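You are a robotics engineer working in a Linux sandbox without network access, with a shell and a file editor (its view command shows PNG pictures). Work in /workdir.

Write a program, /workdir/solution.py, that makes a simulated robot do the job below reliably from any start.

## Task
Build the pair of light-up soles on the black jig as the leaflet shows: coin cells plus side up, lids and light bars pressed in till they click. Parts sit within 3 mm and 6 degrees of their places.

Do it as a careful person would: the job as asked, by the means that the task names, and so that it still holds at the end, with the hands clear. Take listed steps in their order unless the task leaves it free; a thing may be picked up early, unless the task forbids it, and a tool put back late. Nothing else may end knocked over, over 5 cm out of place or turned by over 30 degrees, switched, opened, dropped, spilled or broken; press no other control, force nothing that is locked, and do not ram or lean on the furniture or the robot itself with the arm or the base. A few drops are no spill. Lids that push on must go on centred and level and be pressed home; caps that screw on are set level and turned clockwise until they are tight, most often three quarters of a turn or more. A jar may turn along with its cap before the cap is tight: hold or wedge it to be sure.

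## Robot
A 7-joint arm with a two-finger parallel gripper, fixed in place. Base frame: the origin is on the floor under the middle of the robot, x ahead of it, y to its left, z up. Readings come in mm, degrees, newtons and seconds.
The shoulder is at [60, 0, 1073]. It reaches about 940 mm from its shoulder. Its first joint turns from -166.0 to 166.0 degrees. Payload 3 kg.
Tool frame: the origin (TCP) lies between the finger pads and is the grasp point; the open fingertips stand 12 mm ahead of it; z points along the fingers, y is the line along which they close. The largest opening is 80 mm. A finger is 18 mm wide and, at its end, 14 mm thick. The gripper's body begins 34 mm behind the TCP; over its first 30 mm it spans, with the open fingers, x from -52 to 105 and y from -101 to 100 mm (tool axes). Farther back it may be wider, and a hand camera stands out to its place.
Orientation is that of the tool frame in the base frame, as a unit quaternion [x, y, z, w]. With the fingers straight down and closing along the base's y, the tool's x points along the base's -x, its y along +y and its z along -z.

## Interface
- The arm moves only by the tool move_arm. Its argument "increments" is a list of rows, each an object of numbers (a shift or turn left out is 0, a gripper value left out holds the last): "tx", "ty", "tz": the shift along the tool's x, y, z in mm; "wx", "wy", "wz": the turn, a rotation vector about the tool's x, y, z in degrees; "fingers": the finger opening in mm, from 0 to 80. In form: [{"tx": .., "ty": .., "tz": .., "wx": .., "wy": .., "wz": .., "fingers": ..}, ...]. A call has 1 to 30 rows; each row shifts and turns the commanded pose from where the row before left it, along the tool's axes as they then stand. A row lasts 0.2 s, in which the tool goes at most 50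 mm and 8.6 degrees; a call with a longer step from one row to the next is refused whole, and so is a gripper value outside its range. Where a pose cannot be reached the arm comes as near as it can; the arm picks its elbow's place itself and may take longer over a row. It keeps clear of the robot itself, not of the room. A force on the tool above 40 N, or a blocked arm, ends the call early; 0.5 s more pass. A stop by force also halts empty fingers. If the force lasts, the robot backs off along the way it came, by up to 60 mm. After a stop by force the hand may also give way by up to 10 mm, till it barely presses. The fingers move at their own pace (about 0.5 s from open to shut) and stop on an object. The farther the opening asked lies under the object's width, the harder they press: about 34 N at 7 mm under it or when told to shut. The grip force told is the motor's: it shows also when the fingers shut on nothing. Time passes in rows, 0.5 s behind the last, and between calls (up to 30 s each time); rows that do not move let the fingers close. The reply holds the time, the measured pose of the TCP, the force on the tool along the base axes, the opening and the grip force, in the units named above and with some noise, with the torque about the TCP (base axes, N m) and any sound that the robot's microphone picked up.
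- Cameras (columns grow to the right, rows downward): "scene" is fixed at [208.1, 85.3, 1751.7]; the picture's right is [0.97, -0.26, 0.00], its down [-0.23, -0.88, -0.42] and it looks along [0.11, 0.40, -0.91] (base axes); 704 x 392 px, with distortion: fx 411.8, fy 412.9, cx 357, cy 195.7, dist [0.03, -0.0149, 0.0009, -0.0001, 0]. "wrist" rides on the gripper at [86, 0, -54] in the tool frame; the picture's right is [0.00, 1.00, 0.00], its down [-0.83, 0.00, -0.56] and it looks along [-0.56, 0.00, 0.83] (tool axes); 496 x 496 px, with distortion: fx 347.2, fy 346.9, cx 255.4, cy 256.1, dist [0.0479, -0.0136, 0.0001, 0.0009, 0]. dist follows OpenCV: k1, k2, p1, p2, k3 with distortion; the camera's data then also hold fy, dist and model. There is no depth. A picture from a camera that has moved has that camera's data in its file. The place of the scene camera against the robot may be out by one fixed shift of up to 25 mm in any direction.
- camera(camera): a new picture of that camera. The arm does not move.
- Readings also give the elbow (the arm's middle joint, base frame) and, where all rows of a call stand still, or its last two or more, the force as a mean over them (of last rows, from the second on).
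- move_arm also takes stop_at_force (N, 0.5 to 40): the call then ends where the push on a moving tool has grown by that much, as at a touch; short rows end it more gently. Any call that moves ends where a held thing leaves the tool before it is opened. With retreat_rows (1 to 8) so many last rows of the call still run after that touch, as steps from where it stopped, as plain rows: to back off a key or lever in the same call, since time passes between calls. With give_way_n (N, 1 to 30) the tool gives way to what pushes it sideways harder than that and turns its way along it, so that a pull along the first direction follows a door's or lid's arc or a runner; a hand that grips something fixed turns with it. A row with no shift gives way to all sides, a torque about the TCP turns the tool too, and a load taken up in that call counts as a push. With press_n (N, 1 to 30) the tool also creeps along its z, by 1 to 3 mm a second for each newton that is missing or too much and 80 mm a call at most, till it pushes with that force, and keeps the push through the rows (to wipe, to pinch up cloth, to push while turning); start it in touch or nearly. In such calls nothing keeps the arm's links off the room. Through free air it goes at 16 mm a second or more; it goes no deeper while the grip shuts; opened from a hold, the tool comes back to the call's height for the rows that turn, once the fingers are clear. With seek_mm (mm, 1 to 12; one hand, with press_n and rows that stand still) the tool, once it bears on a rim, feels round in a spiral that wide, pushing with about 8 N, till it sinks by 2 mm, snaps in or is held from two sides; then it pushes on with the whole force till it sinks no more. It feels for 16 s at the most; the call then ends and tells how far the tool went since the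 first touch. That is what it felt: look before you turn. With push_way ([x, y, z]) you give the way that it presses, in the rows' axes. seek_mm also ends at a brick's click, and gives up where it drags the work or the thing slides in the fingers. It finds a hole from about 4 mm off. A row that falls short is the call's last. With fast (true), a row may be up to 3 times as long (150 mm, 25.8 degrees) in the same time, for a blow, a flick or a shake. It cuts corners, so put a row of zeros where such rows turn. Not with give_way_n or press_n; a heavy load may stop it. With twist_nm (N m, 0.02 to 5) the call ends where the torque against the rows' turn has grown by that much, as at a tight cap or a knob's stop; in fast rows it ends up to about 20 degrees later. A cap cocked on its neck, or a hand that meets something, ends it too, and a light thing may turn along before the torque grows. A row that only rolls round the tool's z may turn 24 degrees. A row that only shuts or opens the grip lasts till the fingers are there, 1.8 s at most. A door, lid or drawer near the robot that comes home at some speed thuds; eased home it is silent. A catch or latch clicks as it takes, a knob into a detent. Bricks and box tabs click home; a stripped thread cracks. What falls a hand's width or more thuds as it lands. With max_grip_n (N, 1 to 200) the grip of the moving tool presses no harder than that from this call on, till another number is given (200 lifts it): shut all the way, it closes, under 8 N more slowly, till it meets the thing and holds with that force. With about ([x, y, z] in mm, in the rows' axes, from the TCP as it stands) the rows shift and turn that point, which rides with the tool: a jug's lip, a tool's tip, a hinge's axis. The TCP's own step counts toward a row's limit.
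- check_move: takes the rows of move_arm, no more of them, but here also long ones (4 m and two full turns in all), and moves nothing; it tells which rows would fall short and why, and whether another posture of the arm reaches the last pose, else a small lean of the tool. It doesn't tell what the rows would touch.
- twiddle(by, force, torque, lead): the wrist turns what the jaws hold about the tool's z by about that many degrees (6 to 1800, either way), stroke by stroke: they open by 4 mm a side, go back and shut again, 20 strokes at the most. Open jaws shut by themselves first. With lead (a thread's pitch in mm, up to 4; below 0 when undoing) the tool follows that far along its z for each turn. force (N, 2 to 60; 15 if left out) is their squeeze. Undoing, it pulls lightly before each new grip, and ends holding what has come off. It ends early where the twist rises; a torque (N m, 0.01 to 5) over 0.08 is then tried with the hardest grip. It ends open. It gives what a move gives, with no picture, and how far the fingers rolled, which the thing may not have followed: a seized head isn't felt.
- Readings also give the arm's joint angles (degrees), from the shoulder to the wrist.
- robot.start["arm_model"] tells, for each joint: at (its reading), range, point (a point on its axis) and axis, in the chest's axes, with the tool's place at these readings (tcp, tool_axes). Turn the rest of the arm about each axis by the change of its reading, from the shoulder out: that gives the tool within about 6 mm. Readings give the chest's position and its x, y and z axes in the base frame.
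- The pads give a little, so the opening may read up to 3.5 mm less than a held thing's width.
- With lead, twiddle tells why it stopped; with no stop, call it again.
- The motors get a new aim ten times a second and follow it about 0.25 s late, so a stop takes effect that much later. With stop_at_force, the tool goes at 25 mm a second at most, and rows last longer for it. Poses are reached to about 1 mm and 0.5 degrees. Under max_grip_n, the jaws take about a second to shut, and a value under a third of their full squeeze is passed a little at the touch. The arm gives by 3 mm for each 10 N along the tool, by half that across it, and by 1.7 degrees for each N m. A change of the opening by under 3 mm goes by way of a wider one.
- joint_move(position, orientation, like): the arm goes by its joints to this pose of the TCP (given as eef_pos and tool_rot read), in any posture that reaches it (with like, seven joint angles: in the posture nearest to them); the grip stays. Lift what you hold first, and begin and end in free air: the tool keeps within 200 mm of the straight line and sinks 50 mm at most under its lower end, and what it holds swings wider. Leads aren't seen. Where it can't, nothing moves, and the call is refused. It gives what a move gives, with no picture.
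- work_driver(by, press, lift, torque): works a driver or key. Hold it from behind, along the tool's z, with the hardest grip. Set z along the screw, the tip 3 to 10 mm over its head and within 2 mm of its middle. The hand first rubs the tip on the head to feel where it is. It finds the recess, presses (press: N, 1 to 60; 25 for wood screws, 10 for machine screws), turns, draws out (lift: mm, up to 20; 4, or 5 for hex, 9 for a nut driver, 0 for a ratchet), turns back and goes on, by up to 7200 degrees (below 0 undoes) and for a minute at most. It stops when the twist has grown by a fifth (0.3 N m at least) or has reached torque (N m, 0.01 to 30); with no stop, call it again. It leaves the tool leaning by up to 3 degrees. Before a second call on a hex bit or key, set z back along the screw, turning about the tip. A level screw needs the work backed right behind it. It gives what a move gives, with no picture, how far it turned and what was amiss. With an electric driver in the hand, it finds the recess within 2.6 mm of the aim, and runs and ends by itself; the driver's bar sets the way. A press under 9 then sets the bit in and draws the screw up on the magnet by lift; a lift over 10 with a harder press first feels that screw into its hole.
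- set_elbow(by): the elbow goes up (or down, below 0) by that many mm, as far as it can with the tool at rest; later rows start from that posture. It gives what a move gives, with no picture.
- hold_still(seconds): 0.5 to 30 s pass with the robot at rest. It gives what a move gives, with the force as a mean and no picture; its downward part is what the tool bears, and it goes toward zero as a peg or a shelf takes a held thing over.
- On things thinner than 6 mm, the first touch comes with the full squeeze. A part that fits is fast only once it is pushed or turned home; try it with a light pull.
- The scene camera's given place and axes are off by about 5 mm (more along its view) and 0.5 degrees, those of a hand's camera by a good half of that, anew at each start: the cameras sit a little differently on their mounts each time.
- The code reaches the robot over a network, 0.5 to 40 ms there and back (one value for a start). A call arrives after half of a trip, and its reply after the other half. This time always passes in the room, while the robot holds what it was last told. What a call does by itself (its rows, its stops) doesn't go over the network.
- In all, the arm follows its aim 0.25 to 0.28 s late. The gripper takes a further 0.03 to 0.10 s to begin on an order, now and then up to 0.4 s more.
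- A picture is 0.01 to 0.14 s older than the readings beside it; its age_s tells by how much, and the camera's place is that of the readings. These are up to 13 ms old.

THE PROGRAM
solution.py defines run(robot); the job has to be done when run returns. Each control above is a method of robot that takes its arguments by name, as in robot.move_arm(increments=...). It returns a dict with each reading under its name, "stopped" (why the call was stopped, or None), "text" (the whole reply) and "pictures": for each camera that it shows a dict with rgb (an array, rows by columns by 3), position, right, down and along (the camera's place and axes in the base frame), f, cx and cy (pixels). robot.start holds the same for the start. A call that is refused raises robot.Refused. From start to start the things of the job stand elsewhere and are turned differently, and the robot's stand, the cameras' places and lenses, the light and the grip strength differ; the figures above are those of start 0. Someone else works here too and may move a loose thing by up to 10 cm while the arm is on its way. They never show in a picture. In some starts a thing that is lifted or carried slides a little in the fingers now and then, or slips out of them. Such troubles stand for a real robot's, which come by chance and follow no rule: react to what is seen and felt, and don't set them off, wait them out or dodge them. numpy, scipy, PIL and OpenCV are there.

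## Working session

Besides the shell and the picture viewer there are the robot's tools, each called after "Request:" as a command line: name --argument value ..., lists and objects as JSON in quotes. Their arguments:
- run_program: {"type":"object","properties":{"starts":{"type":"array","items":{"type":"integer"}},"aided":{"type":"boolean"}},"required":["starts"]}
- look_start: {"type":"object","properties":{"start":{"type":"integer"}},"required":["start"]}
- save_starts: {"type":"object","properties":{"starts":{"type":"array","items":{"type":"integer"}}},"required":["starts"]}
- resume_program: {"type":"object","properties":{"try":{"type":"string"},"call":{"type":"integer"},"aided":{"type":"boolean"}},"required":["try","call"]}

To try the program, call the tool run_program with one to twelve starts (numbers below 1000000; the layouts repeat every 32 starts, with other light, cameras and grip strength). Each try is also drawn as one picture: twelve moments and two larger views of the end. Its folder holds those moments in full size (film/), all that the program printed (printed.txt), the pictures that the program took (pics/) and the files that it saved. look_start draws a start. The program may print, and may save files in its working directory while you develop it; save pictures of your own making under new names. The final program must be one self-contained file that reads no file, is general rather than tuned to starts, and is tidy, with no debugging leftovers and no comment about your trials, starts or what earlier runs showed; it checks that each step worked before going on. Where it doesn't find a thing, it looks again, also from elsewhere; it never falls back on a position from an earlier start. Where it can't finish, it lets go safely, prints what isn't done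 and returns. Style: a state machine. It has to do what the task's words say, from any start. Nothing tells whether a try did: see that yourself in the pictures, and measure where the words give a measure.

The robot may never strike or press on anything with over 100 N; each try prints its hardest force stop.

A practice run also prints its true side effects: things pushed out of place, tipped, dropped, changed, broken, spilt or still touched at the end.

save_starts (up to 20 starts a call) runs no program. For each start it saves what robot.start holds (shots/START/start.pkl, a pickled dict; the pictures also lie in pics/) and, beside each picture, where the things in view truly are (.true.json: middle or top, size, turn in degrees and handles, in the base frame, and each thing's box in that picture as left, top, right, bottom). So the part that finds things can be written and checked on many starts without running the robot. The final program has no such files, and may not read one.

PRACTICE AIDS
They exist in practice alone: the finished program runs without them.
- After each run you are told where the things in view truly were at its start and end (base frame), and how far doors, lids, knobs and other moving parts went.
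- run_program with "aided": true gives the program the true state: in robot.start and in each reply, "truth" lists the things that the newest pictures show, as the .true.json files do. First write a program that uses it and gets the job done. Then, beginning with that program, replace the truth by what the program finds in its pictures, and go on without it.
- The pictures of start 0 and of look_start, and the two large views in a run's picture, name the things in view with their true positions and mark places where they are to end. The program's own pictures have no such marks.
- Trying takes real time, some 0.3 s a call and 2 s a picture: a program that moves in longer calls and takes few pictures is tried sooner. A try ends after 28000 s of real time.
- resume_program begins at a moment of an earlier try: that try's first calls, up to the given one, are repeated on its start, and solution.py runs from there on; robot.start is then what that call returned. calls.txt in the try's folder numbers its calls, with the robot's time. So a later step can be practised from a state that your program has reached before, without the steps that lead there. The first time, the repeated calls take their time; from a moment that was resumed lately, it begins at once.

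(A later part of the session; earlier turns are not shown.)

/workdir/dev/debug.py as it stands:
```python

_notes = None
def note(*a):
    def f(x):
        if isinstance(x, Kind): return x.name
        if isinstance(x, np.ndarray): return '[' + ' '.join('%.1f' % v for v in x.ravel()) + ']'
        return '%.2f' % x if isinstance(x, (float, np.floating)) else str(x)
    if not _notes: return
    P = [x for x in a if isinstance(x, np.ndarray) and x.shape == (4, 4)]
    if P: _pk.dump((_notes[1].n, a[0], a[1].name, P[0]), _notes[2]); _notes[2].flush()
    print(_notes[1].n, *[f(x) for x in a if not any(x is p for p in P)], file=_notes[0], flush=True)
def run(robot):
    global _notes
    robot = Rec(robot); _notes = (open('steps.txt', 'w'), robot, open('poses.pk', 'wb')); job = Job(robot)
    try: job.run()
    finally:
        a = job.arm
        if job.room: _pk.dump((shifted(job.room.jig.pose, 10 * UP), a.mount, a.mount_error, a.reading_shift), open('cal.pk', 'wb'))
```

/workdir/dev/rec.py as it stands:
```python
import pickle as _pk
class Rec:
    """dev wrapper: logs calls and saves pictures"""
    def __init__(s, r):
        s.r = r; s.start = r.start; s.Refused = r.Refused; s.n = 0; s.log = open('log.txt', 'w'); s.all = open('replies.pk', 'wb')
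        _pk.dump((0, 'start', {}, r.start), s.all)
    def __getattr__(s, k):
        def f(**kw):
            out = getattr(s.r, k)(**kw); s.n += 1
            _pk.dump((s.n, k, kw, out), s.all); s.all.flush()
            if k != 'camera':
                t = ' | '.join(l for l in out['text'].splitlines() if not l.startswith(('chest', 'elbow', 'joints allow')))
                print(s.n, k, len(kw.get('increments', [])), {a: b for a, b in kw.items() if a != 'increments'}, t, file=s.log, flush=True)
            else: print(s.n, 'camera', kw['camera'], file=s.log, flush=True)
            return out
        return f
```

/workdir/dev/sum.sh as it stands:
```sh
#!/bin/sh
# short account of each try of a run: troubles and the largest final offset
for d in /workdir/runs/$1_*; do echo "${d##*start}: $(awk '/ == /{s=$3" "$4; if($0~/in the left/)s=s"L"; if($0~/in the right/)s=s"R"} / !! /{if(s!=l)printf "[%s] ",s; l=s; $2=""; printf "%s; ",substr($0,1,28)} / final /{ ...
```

Request:
run_program --starts '[89,90,91,92,93,94,95,106]' --aided true

```text
start 89: the program ran to its end; ended at 527 s after 436 calls; force stops 0; side effects: none; picture: runs/019_start89/film.png
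truly, at the start (base frame, mm): left trainer sole middle [327.0, 657.0, 751.0], turned -40.0 degrees; battery case middle [183.0, 640.0, 748.0], turned -52.0 degrees; coin cell middle [257.0, 746.0, 759.0], turned -30.0 degrees; forefoot pad middle [106.0, 585.0, 746.0], turned 39.0 degrees; right trainer sole middle [648.0, 449.0, 751.0], turned -42.0 degrees; battery case middle [382.0, 320.0, 748.0], turned 150.0 degrees; coin cell middle [718.0, 394.0, 759.0], turned -63.0 degrees; forefoot pad middle [483.0, 222.0, 746.0], turned 2.0 degrees; light bar middle [232.0, 572.0, 746.0], turned 48.0 degrees; light bar middle [315.0, 427.0, 746.0], turned 79.0 degrees; battery lid middle [219.0, 482.0, 744.0], turned -129.0 degrees; light bar middle [437.0, 349.0, 746.0], turned 67.0 degrees; light bar middle [618.0, 318.0, 746.0], turned 149.0 degrees; battery lid middle [428.0, 281.0, 744.0], turned -6.0 degrees
truly, at the end (base frame, mm): left trainer sole middle [413.0, 563.0, 761.0], turned -45.0 degrees; battery case middle [446.0, 448.0, 767.0], turned -45.0 degrees; forefoot pad middle [447.0, 594.0, 772.0], turned -20.0 degrees; right trainer sole middle [488.0, 490.0, 761.0], turned -45.0 degrees; battery case middle [372.0, 521.0, 767.0], turned 135.0 degrees; forefoot pad middle [519.0, 523.0, 772.0], turned 6.0 degrees; light bar middle [397.0, 570.0, 771.0], turned -45.0 degrees; light bar middle [420.0, 547.0, 771.0], turned 135.0 degrees; battery lid middle [372.0, 521.0, 775.0], turned 135.0 degrees; light bar middle [495.0, 474.0, 771.0], turned -45.0 degrees; light bar middle [471.0, 497.0, 771.0], turned 135.0 degrees; battery lid middle [446.0, 448.0, 775.0], turned -45.0 degrees; light-up sole leaflet middle [573.0, 779.0, 873.0], turned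 -54.0 degrees; parts board middle [257.0, 746.0, 748.0], turned -30.0 degrees; parts board middle [718.0, 394.0, 748.0], turned -63.0 degrees; medium heel part middle [205.0, 834.0, 770.0], turned -42.0 degrees
red light bar in the right sole: the hand met something on its way down
Both soles are built.

start 90: the program ran to its end; ended at 479 s after 406 calls; force stops 0; side effects: none; picture: runs/019_start90/film.png
truly, at the start (base frame, mm): left trainer sole middle [687.0, 277.0, 751.0], turned -86.0 degrees; battery case middle [491.0, 228.0, 748.0], turned -162.0 degrees; coin cell middle [729.0, 406.0, 759.0], turned -97.0 degrees; forefoot pad middle [606.0, 426.0, 746.0], turned 14.0 degrees; right trainer sole middle [698.0, -85.0, 751.0], turned -85.0 degrees; battery case middle [539.0, 12.0, 748.0], turned -175.0 degrees; coin cell middle [661.0, -174.0, 759.0], turned -103.0 degrees; forefoot pad middle [504.0, -80.0, 746.0], turned 150.0 degrees; light bar middle [560.0, 318.0, 746.0], turned -178.0 degrees; light bar middle [483.0, 68.0, 746.0], turned 165.0 degrees; battery lid middle [536.0, 401.0, 744.0], turned -22.0 degrees; light bar middle [492.0, 152.0, 746.0], turned 56.0 degrees; light bar middle [550.0, 145.0, 746.0], turned 162.0 degrees; battery lid middle [587.0, -179.0, 744.0], turned -65.0 degrees; small top block middle [507.0, 496.0, 757.0], turned -87.0 degrees; medium top block middle [509.0, 574.0, 758.0], turned -92.0 degrees
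truly, at the end (base frame, mm): left trainer sole middle [692.0, 158.0, 761.0], turned -92.0 degrees; forefoot pad middle [737.0, 155.0, 772.0], turned -91.0 degrees; right trainer sole middle [692.0, 53.0, 761.0], turned -91.0 degrees; battery case middle [633.0, 54.0, 767.0], turned 90.0 degrees; forefoot pad middle [737.0, 54.0, 772.0], turned 135.0 degrees; light bar middle [685.0, 175.0, 771.0], turned 88.0 degrees; light bar middle [686.0, 70.0, 771.0], turned 90.0 degrees; battery lid middle [633.0, 160.0, 775.0], turned -92.0 degrees; light bar middle [685.0, 37.0, 771.0], turned 89.0 degrees; light bar middle [684.0, 142.0, 771.0], turned 88.0 degrees; battery lid middle [633.0, 54.0, 775.0], turned -90.0 degrees; light-up sole leaflet middle [969.0, 107.0, 873.0], turned -86.0 degrees; parts board middle [661.0, -174.0, 748.0], turned -103.0 degrees; parts board middle [729.0, 406.0, 748.0], turned -97.0 degrees
Both soles are built.

start 91: the program ran to its end; ended at 480 s after 408 calls; force stops 0; side effects: none; picture: runs/019_start91/film.png
truly, at the start (base frame, mm): left trainer sole middle [246.0, 575.0, 751.0], turned -30.0 degrees; battery case middle [272.0, 347.0, 748.0], turned 36.0 degrees; coin cell middle [226.0, 726.0, 759.0], turned -62.0 degrees; forefoot pad middle [139.0, 477.0, 746.0], turned -133.0 degrees; right trainer sole middle [607.0, 428.0, 751.0], turned -41.0 degrees; battery case middle [497.0, 275.0, 748.0], turned -135.0 degrees; coin cell middle [652.0, 345.0, 759.0], turned -51.0 degrees; forefoot pad middle [589.0, 276.0, 746.0], turned -156.0 degrees; light bar middle [305.0, 689.0, 746.0], turned -144.0 degrees; light bar middle [233.0, 407.0, 746.0], turned 90.0 degrees; battery lid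 middle [357.0, 350.0, 744.0], turned -42.0 degrees; light bar middle [441.0, 266.0, 746.0], turned -119.0 degrees; light bar middle [431.0, 208.0, 746.0], turned 84.0 degrees; battery lid middle [518.0, 184.0, 744.0], turned -97.0 degrees; parts board middle [652.0, 345.0, 748.0], turned -51.0 degrees
truly, at the end (base frame, mm): left trainer sole middle [378.0, 530.0, 761.0], turned -45.0 degrees; battery case middle [336.0, 489.0, 767.0], turned -46.0 degrees; forefoot pad middle [411.0, 560.0, 772.0], turned 175.0 degrees; right trainer sole middle [450.0, 457.0, 761.0], turned -47.0 degrees; battery case middle [408.0, 416.0, 767.0], turned 133.0 degrees; forefoot pad middle [482.0, 489.0, 772.0], turned -161.0 degrees; light bar middle [362.0, 537.0, 771.0], turned 135.0 degrees; light bar middle [385.0, 513.0, 771.0], turned 135.0 degrees; battery lid middle [336.0, 489.0, 775.0], turned -45.0 degrees; light bar middle [457.0, 440.0, 771.0], turned -46.0 degrees; light bar middle [434.0, 464.0, 771.0], turned 134.0 degrees; battery lid middle [408.0, 416.0, 775.0], turned -47.0 degrees; light-up sole leaflet middle [508.0, 775.0, 873.0], turned -53.0 degrees; parts board middle [652.0, 345.0, 748.0], turned -51.0 degrees; parts board middle [226.0, 726.0, 748.0], turned -62.0 degrees; medium heel part middle [170.0, 799.0, 770.0], turned -42.0 degrees
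Both soles are built.

start 92: the program ran to its end; ended at 582 s after 506 calls; force stops 0; side effects: none; picture: runs/019_start92/film.png
truly, at the start (base frame, mm): left trainer sole middle [267.0, 740.0, 751.0], turned -46.0 degrees; battery case middle [403.0, 385.0, 748.0], turned -120.0 degrees; coin cell middle [225.0, 809.0, 759.0], turned -36.0 degrees; forefoot pad middle [203.0, 555.0, 746.0], turned -38.0 degrees; right trainer sole middle [522.0, 473.0, 751.0], turned -44.0 degrees; battery case middle [298.0, 408.0, 748.0], turned -34.0 degrees; coin cell middle [636.0, 447.0, 759.0], turned -33.0 degrees; forefoot pad middle [541.0, 370.0, 746.0], turned -144.0 degrees; light bar middle [193.0, 623.0, 746.0], turned -93.0 degrees; light bar middle [85.0, 710.0, 746.0], turned -54.0 degrees; battery lid middle [240.0, 437.0, 744.0], turned 140.0 degrees; light bar middle [433.0, 245.0, 746.0], turned 87.0 degrees; light bar middle [467.0, 320.0, 746.0], turned -36.0 degrees; battery lid middle [359.0, 353.0, 744.0], turned -113.0 degrees
truly, at the end (base frame, mm): left trainer sole middle [341.0, 636.0, 761.0], turned -45.0 degrees; battery case middle [373.0, 521.0, 767.0], turned 134.0 degrees; forefoot pad middle [374.0, 667.0, 772.0], turned -92.0 degrees; right trainer sole middle [415.0, 562.0, 761.0], turned -45.0 degrees; forefoot pad middle [447.0, 595.0, 772.0], turned 7.0 degrees; light bar middle [325.0, 643.0, 771.0], turned 135.0 degrees; light bar middle [348.0, 620.0, 771.0], turned -46.0 degrees; battery lid middle [300.0, 594.0, 775.0], turned 135.0 degrees; light bar middle [422.0, 546.0, 771.0], turned 135.0 degrees; light bar middle [399.0, 569.0, 771.0], turned -45.0 degrees; battery lid middle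 [373.0, 521.0, 775.0], turned 134.0 degrees; light-up sole leaflet middle [504.0, 800.0, 873.0], turned -47.0 degrees; parts board middle [225.0, 809.0, 748.0], turned -36.0 degrees; parts board middle [636.0, 447.0, 748.0], turned -33.0 degrees; medium heel part middle [134.0, 905.0, 770.0], turned -42.0 degrees; large top block middle [42.0, 814.0, 759.0], turned -43.0 degrees
Both soles are built.

start 93: the program ran to its end; ended at 463 s after 388 calls; force stops 0; side effects: none; picture: runs/019_start93/film.png
truly, at the start (base frame, mm): left trainer sole middle [156.0, 650.0, 751.0], turned -48.0 degrees; battery case middle [177.0, 407.0, 748.0], turned -36.0 degrees; coin cell middle [126.0, 743.0, 759.0], turned -49.0 degrees; forefoot pad middle [-2.0, 580.0, 746.0], turned -35.0 degrees; right trainer sole middle [455.0, 395.0, 751.0], turned -46.0 degrees; battery case middle [212.0, 348.0, 748.0], turned 117.0 degrees; coin cell middle [561.0, 372.0, 759.0], turned -34.0 degrees; forefoot pad middle [453.0, 280.0, 746.0], turned 115.0 degrees; light bar middle [45.0, 537.0, 746.0], turned -157.0 degrees; light bar middle [47.0, 670.0, 746.0], turned 83.0 degrees; battery lid middle [144.0, 487.0, 744.0], turned -64.0 degrees; light bar middle [279.0, 280.0, 746.0], turned -123.0 degrees; light bar middle [363.0, 179.0, 746.0], turned -24.0 degrees; battery lid middle [348.0, 231.0, 744.0], turned -50.0 degrees; small top block middle [-98.0, 674.0, 757.0], turned -42.0 degrees; medium top block middle [-153.0, 730.0, 758.0], turned -47.0 degrees
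truly, at the end (base frame, mm): left trainer sole middle [273.0, 564.0, 761.0], turned -44.0 degrees; battery case middle [232.0, 522.0, 767.0], turned -45.0 degrees; forefoot pad middle [305.0, 595.0, 772.0], turned -102.0 degrees; right trainer sole middle [346.0, 490.0, 761.0], turned -45.0 degrees; forefoot pad middle [377.0, 523.0, 772.0], turned 109.0 degrees; light bar middle [256.0, 571.0, 771.0], turned 135.0 degrees; light bar middle [280.0, 548.0, 771.0], turned -44.0 degrees; battery lid middle [232.0, 522.0, 775.0], turned -45.0 degrees; light bar middle [353.0, 474.0, 771.0], turned 135.0 degrees; light bar middle [329.0, 497.0, 771.0], turned -45.0 degrees; battery lid middle [304.0, 449.0, 775.0], turned -45.0 degrees; light-up sole leaflet middle [442.0, 794.0, 873.0], turned -40.0 degrees; parts board middle [126.0, 743.0, 748.0], turned -49.0 degrees; parts board middle [561.0, 372.0, 748.0], turned -34.0 degrees; medium heel part middle [63.0, 834.0, 770.0], turned -42.0 degrees; large top block middle [-29.0, 743.0, 759.0], turned -43.0 degrees
Both soles are built.

start 94: the program ran to its end; ended at 1192 s after 1029 calls; force stops 0; side effects: none; picture: runs/019_start94/film.png
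truly, at the start (base frame, mm): left trainer sole middle [316.0, 591.0, 751.0], turned -39.0 degrees; battery case middle [332.0, 315.0, 748.0], turned -111.0 degrees; coin cell middle [295.0, 705.0, 759.0], turned -73.0 degrees; forefoot pad middle [244.0, 431.0, 746.0], turned 65.0 degrees; right trainer sole middle [588.0, 342.0, 751.0], turned -49.0 degrees; battery case middle [143.0, 497.0, 748.0], turned 130.0 degrees; coin cell middle [694.0, 322.0, 759.0], turned -33.0 degrees; forefoot pad middle [615.0, 232.0, 746.0], turned -36.0 degrees; light bar middle [311.0, 390.0, 746.0], turned 41.0 degrees; light bar middle [352.0, 246.0, 746.0], turned -167.0 degrees; battery lid middle [138.0, 592.0, 744.0], turned 103.0 degrees; light bar middle [302.0, 282.0, 746.0], turned -126.0 degrees; light bar middle [253.0, 336.0, 746.0], turned 173.0 degrees; battery lid middle [436.0, 194.0, 744.0], turned 88.0 degrees; small top block middle [43.0, 603.0, 757.0], turned -42.0 degrees; medium top block middle [-11.0, 660.0, 758.0], turned -47.0 degrees
truly, at the end (base frame, mm): left trainer sole middle [413.0, 493.0, 761.0], turned -45.0 degrees; right trainer sole middle [486.0, 419.0, 761.0], turned -45.0 degrees; battery case middle [446.0, 377.0, 767.0], turned 136.0 degrees; forefoot pad middle [615.0, 232.0, 746.0], turned -36.0 degrees; light bar middle [352.0, 246.0, 746.0], turned -167.0 degrees; battery lid middle [446.0, 377.0, 775.0], turned 135.0 degrees; light bar middle [494.0, 402.0, 771.0], turned 135.0 degrees; parts board middle [694.0, 322.0, 748.0], turned -33.0 degrees; light-up sole leaflet middle [656.0, 629.0, 873.0], turned -47.0 degrees; parts board middle [295.0, 705.0, 748.0], turned -73.0 degrees
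red light bar in the right sole: it does not go home
red light bar in the right sole: it does not go home
red light bar in the right sole: it does not go home
red light bar in the right sole: it does not go home
red light bar in the right sole: it slipped from the fingers
red light bar in the right sole: the hand met something on its way down
red light bar in the right sole: it does not go home
red light bar in the right sole: it does not go home
red light bar in the right sole: it does not go home
red light bar in the right sole: it does not go home
red light bar in the right sole: it does not go home
Stopped: the red light bar in the right sole would not go in. Not done: red light bar in the right sole, blue light bar in the left sole, blue light bar in the right sole, forefoot pad in the left sole, forefoot pad in the right sole.

start 95: the program ran to its end; ended at 477 s after 390 calls; force stops 0; side effects: none; picture: runs/019_start95/film.png
truly, at the start (base frame, mm): left trainer sole middle [202.0, 674.0, 751.0], turned -37.0 degrees; battery case middle [71.0, 614.0, 748.0], turned -48.0 degrees; forefoot pad middle [78.0, 715.0, 746.0], turned 67.0 degrees; right trainer sole middle [468.0, 420.0, 751.0], turned -45.0 degrees; battery case middle [14.0, 518.0, 748.0], turned -112.0 degrees; coin cell middle [557.0, 385.0, 759.0], turned -28.0 degrees; forefoot pad middle [375.0, 290.0, 746.0], turned -123.0 degrees; light bar middle [-17.0, 615.0, 746.0], turned 114.0 degrees; light bar middle [173.0, 396.0, 746.0], turned -121.0 degrees; battery lid middle [91.0, 511.0, 744.0], turned -57.0 degrees; light bar middle [276.0, 244.0, 746.0], turned 176.0 degrees; light bar middle [150.0, 454.0, 746.0], turned 112.0 degrees; battery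 lid middle [271.0, 323.0, 744.0], turned -162.0 degrees; parts board middle [557.0, 385.0, 748.0], turned -28.0 degrees; light-up sole leaflet middle [487.0, 723.0, 873.0], turned -41.0 degrees
truly, at the end (base frame, mm): left trainer sole middle [272.0, 565.0, 761.0], turned -45.0 degrees; forefoot pad middle [304.0, 596.0, 772.0], turned -20.0 degrees; right trainer sole middle [344.0, 492.0, 761.0], turned -47.0 degrees; battery case middle [302.0, 452.0, 767.0], turned 133.0 degrees; forefoot pad middle [377.0, 525.0, 772.0], turned -132.0 degrees; light bar middle [255.0, 572.0, 771.0], turned -45.0 degrees; light bar middle [328.0, 500.0, 771.0], turned 134.0 degrees; battery lid middle [231.0, 523.0, 775.0], turned -45.0 degrees; light bar middle [351.0, 476.0, 771.0], turned 133.0 degrees; light bar middle [279.0, 548.0, 771.0], turned 135.0 degrees; battery lid middle [302.0, 452.0, 775.0], turned 133.0 degrees; light-up sole leaflet middle [487.0, 723.0, 873.0], turned -41.0 degrees; parts board middle [557.0, 385.0, 748.0], turned -28.0 degrees
Both soles are built.

start 106: the program ran to its end; ended at 603 s after 527 calls; force stops 0; side effects: none; picture: runs/019_start106/film.png
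truly, at the start (base frame, mm): left trainer sole middle [327.0, 673.0, 751.0], turned -48.0 degrees; battery case middle [139.0, 681.0, 748.0], turned -28.0 degrees; coin cell middle [311.0, 785.0, 759.0], turned -30.0 degrees; forefoot pad middle [231.0, 460.0, 746.0], turned -25.0 degrees; right trainer sole middle [541.0, 286.0, 751.0], turned 43.0 degrees; battery case middle [649.0, 431.0, 748.0], turned -41.0 degrees; coin cell middle [605.0, 350.0, 759.0], turned -45.0 degrees; forefoot pad middle [737.0, 421.0, 746.0], turned -121.0 degrees; light bar middle [314.0, 406.0, 746.0], turned 13.0 degrees; light bar middle [231.0, 747.0, 746.0], turned -90.0 degrees; battery lid middle [150.0, 532.0, 744.0], turned 110.0 degrees; light bar middle [402.0, 365.0, 746.0], turned -124.0 degrees; light bar middle [536.0, 199.0, 746.0], turned -125.0 degrees; battery lid middle [466.0, 248.0, 744.0], turned -164.0 degrees
truly, at the end (base frame, mm): left trainer sole middle [414.0, 564.0, 761.0], turned -45.0 degrees; battery case middle [372.0, 523.0, 767.0], turned -45.0 degrees; forefoot pad middle [446.0, 596.0, 772.0], turned -73.0 degrees; right trainer sole middle [486.0, 491.0, 761.0], turned -46.0 degrees; battery case middle [444.0, 450.0, 767.0], turned -46.0 degrees; forefoot pad middle [517.0, 523.0, 772.0], turned -127.0 degrees; light bar middle [397.0, 571.0, 771.0], turned -45.0 degrees; light bar middle [420.0, 548.0, 771.0], turned 135.0 degrees; battery lid middle [372.0, 523.0, 775.0], turned 136.0 degrees; light bar middle [493.0, 474.0, 771.0], turned 134.0 degrees; light bar middle [470.0, 498.0, 771.0], turned -46.0 degrees; battery lid middle [444.0, 450.0, 775.0], turned 134.0 degrees; light-up sole leaflet middle [621.0, 707.0, 873.0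], turned -39.0 degrees; parts board middle [605.0, 350.0, 748.0], turned -45.0 degrees; parts board middle [311.0, 785.0, 748.0], turned -30.0 degrees; medium heel part middle [205.0, 834.0, 770.0], turned -42.0 degrees
Both soles are built.
```

```bash
cd /workdir; dev/sum.sh 019 | sed 's/[0-9]*  hop; /h/g' | cut -c1-260; awk '/red light bar in the right sole \[[0-9]/{p=1} p' runs/019_start94/steps.txt | grep -v "track right\|sighting\|examined\|in hand" | cut -c1-110 | head -32; grep pressed runs/019_start94/steps.txt | cut -d' ' -f1,3- | xargs; grep -B3 -A1 "met something" runs/019_start89/steps.txt
```

```text
106: [right sole] hhhhhhhhhh[battery lidL] 282  slid; hhhhhhhhhhmax 0.9
89: [red lightR] 279  the hand met something ; [blue lightL] h[forefoot padR] 416  centre sole; max 2.7
90: [forefoot padL] hhmax 2.2
91: [battery lidL] hh[forefoot padR] 384  slid; max 1.4
92: [forefoot padL] 347  slid; [forefoot padR] hhhhhhhhhhhhh466  set down [535.3 498.7 7; max 2.0
93: [blue lightL] hhmax 1.5
94: 35  short 15; [red lightR] 314  it does not go home; 347  it does not go home; 385  it does not go home; 420  it does not go home; h445  slid; 447  it slipped from the fin; hhhhhhhhhhhhh512  set down [580.1 331.2 7; hhhhhhhhhhhhh574  set down [576.7 329.1 
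95: max 1.4
286 == red light bar in the right sole [301.8 282.0 740.9] pitch 0.01 twist 95.80 width 8.90
288 track red light bar 0.99 [-0.0 -0.4] -1.19
291 at [-0.1 0.1 0.6]
293 gripped red light bar 8.10 0.91 [0.1 0.0 -0.5]
306 down [-0.3 0.4 4.2] left -0.10 False [0.1 0.0 0.3] 
310 track red light bar 0.99 [-0.3 1.5] -0.15
313 pressed 12.00 -0.92 snap
314 !! it does not go home
326 found [68.4 -5.5 30.3] 0.27
326 == red light bar in the right sole [493.8 404.3 764.5] pitch 0.27 twist 2.02 width 8.90
328 track red light bar 0.87 [0.3 0.1] -0.33
331 at [-0.1 0.2 0.2]
333 gripped red light bar 7.90 0.74 [0.1 0.0 -0.5]
338 down [0.0 -0.6 0.0] left 0.04 True [0.0 0.1 0.3] 
342 track red light bar 0.74 [-0.1 0.3] 0.16
345 pressed 12.00 -0.62 
346 pressed 25.00 -0.72 
347 !! it does not go home
359 found [68.3 -5.9 30.3] 1.69
359 == red light bar in the right sole [493.3 404.2 764.4] pitch 1.69 twist 2.19 width 8.90
361 track red light bar 0.95 [0.0 0.3] -0.14
364 at [0.6 0.1 0.1]
366 gripped red light bar 8.10 0.73 [-0.8 0.0 0.0]
376 down [-0.0 -0.2 -0.2] left -0.22 True [0.3 0.7 0.0] 
380 track red light bar 0.95 [-0.2 0.3] -0.14
383 pressed 12.00 -0.93 
384 pressed 25.00 -1.03 
385 !! it does not go home
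397 found [68.9 -6.7 30.5] 0.68
397 == red light bar in the right sole [493.3 403.1 764.7] pitch 0.68 twist 2.00 width 8.90
399 track red light bar 0.94 [-0.2 0.3] 0.07
402 at [0.5 -0.1 0.6]
75 4.00 -0.62 100 4.00 -0.62 122 4.00 -0.60 148 4.00 -0.53 171 4.00 -0.29 195 4.00 -0.33 228 12.00 -0.40 snap 257 12.00 -0.33 snap 285 12.00 -0.45 snap 313 12.00 -0.92 snap 345 12.00 -0.62 346 25.00 -0.72 383 12.00 -0.93 384 25.00 -1.03 418 12.00 -1.04 419 25.00 -1.14 879 12.00 -0.94 880 25.00 -1.04 915 12.00 -0.75 916 25.00 -0.85 952 12.00 -0.85 953 25.00 -0.95 988 12.00 -0.76 989 25.00 -0.86 1026 12.00 -0.66 1027 25.00 -0.76
274 pressed 12.00 -0.06 snap
275 == red light bar in the right sole [437.5 349.8 739.7] pitch 0.01 twist -65.72 width 8.90
277 track red light bar 1.00 [-0.3 -0.1] 0.14
279 !! the hand met something on its way down
286 sighting 0.78 [115.6 -135.6 6.6]
```

```bash
cd /workdir && wc -l src/*.py && cat build.sh final.sh
```

```text
  103 src/a_geom.py
   95 src/b_shapes.py
  130 src/b_zkit.py
  213 src/c_view.py
   93 src/d_jig.py
  153 src/d_parts.py
  179 src/e_arm.py
  214 src/f_bench.py
  166 src/g_grasp.py
  574 src/h_job.py
 1920 total
#!/bin/sh
# dev build: with the recorder and notes
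cd /workdir && cat src/*.py dev/rec.py dev/debug.py > solution.py && python -m py_compile solution.py
#!/bin/sh
# final build: no recorder, no notes
cd /workdir && cat src/*.py | grep -v '^ *note(' > solution.py && python -m py_compile solution.py
```

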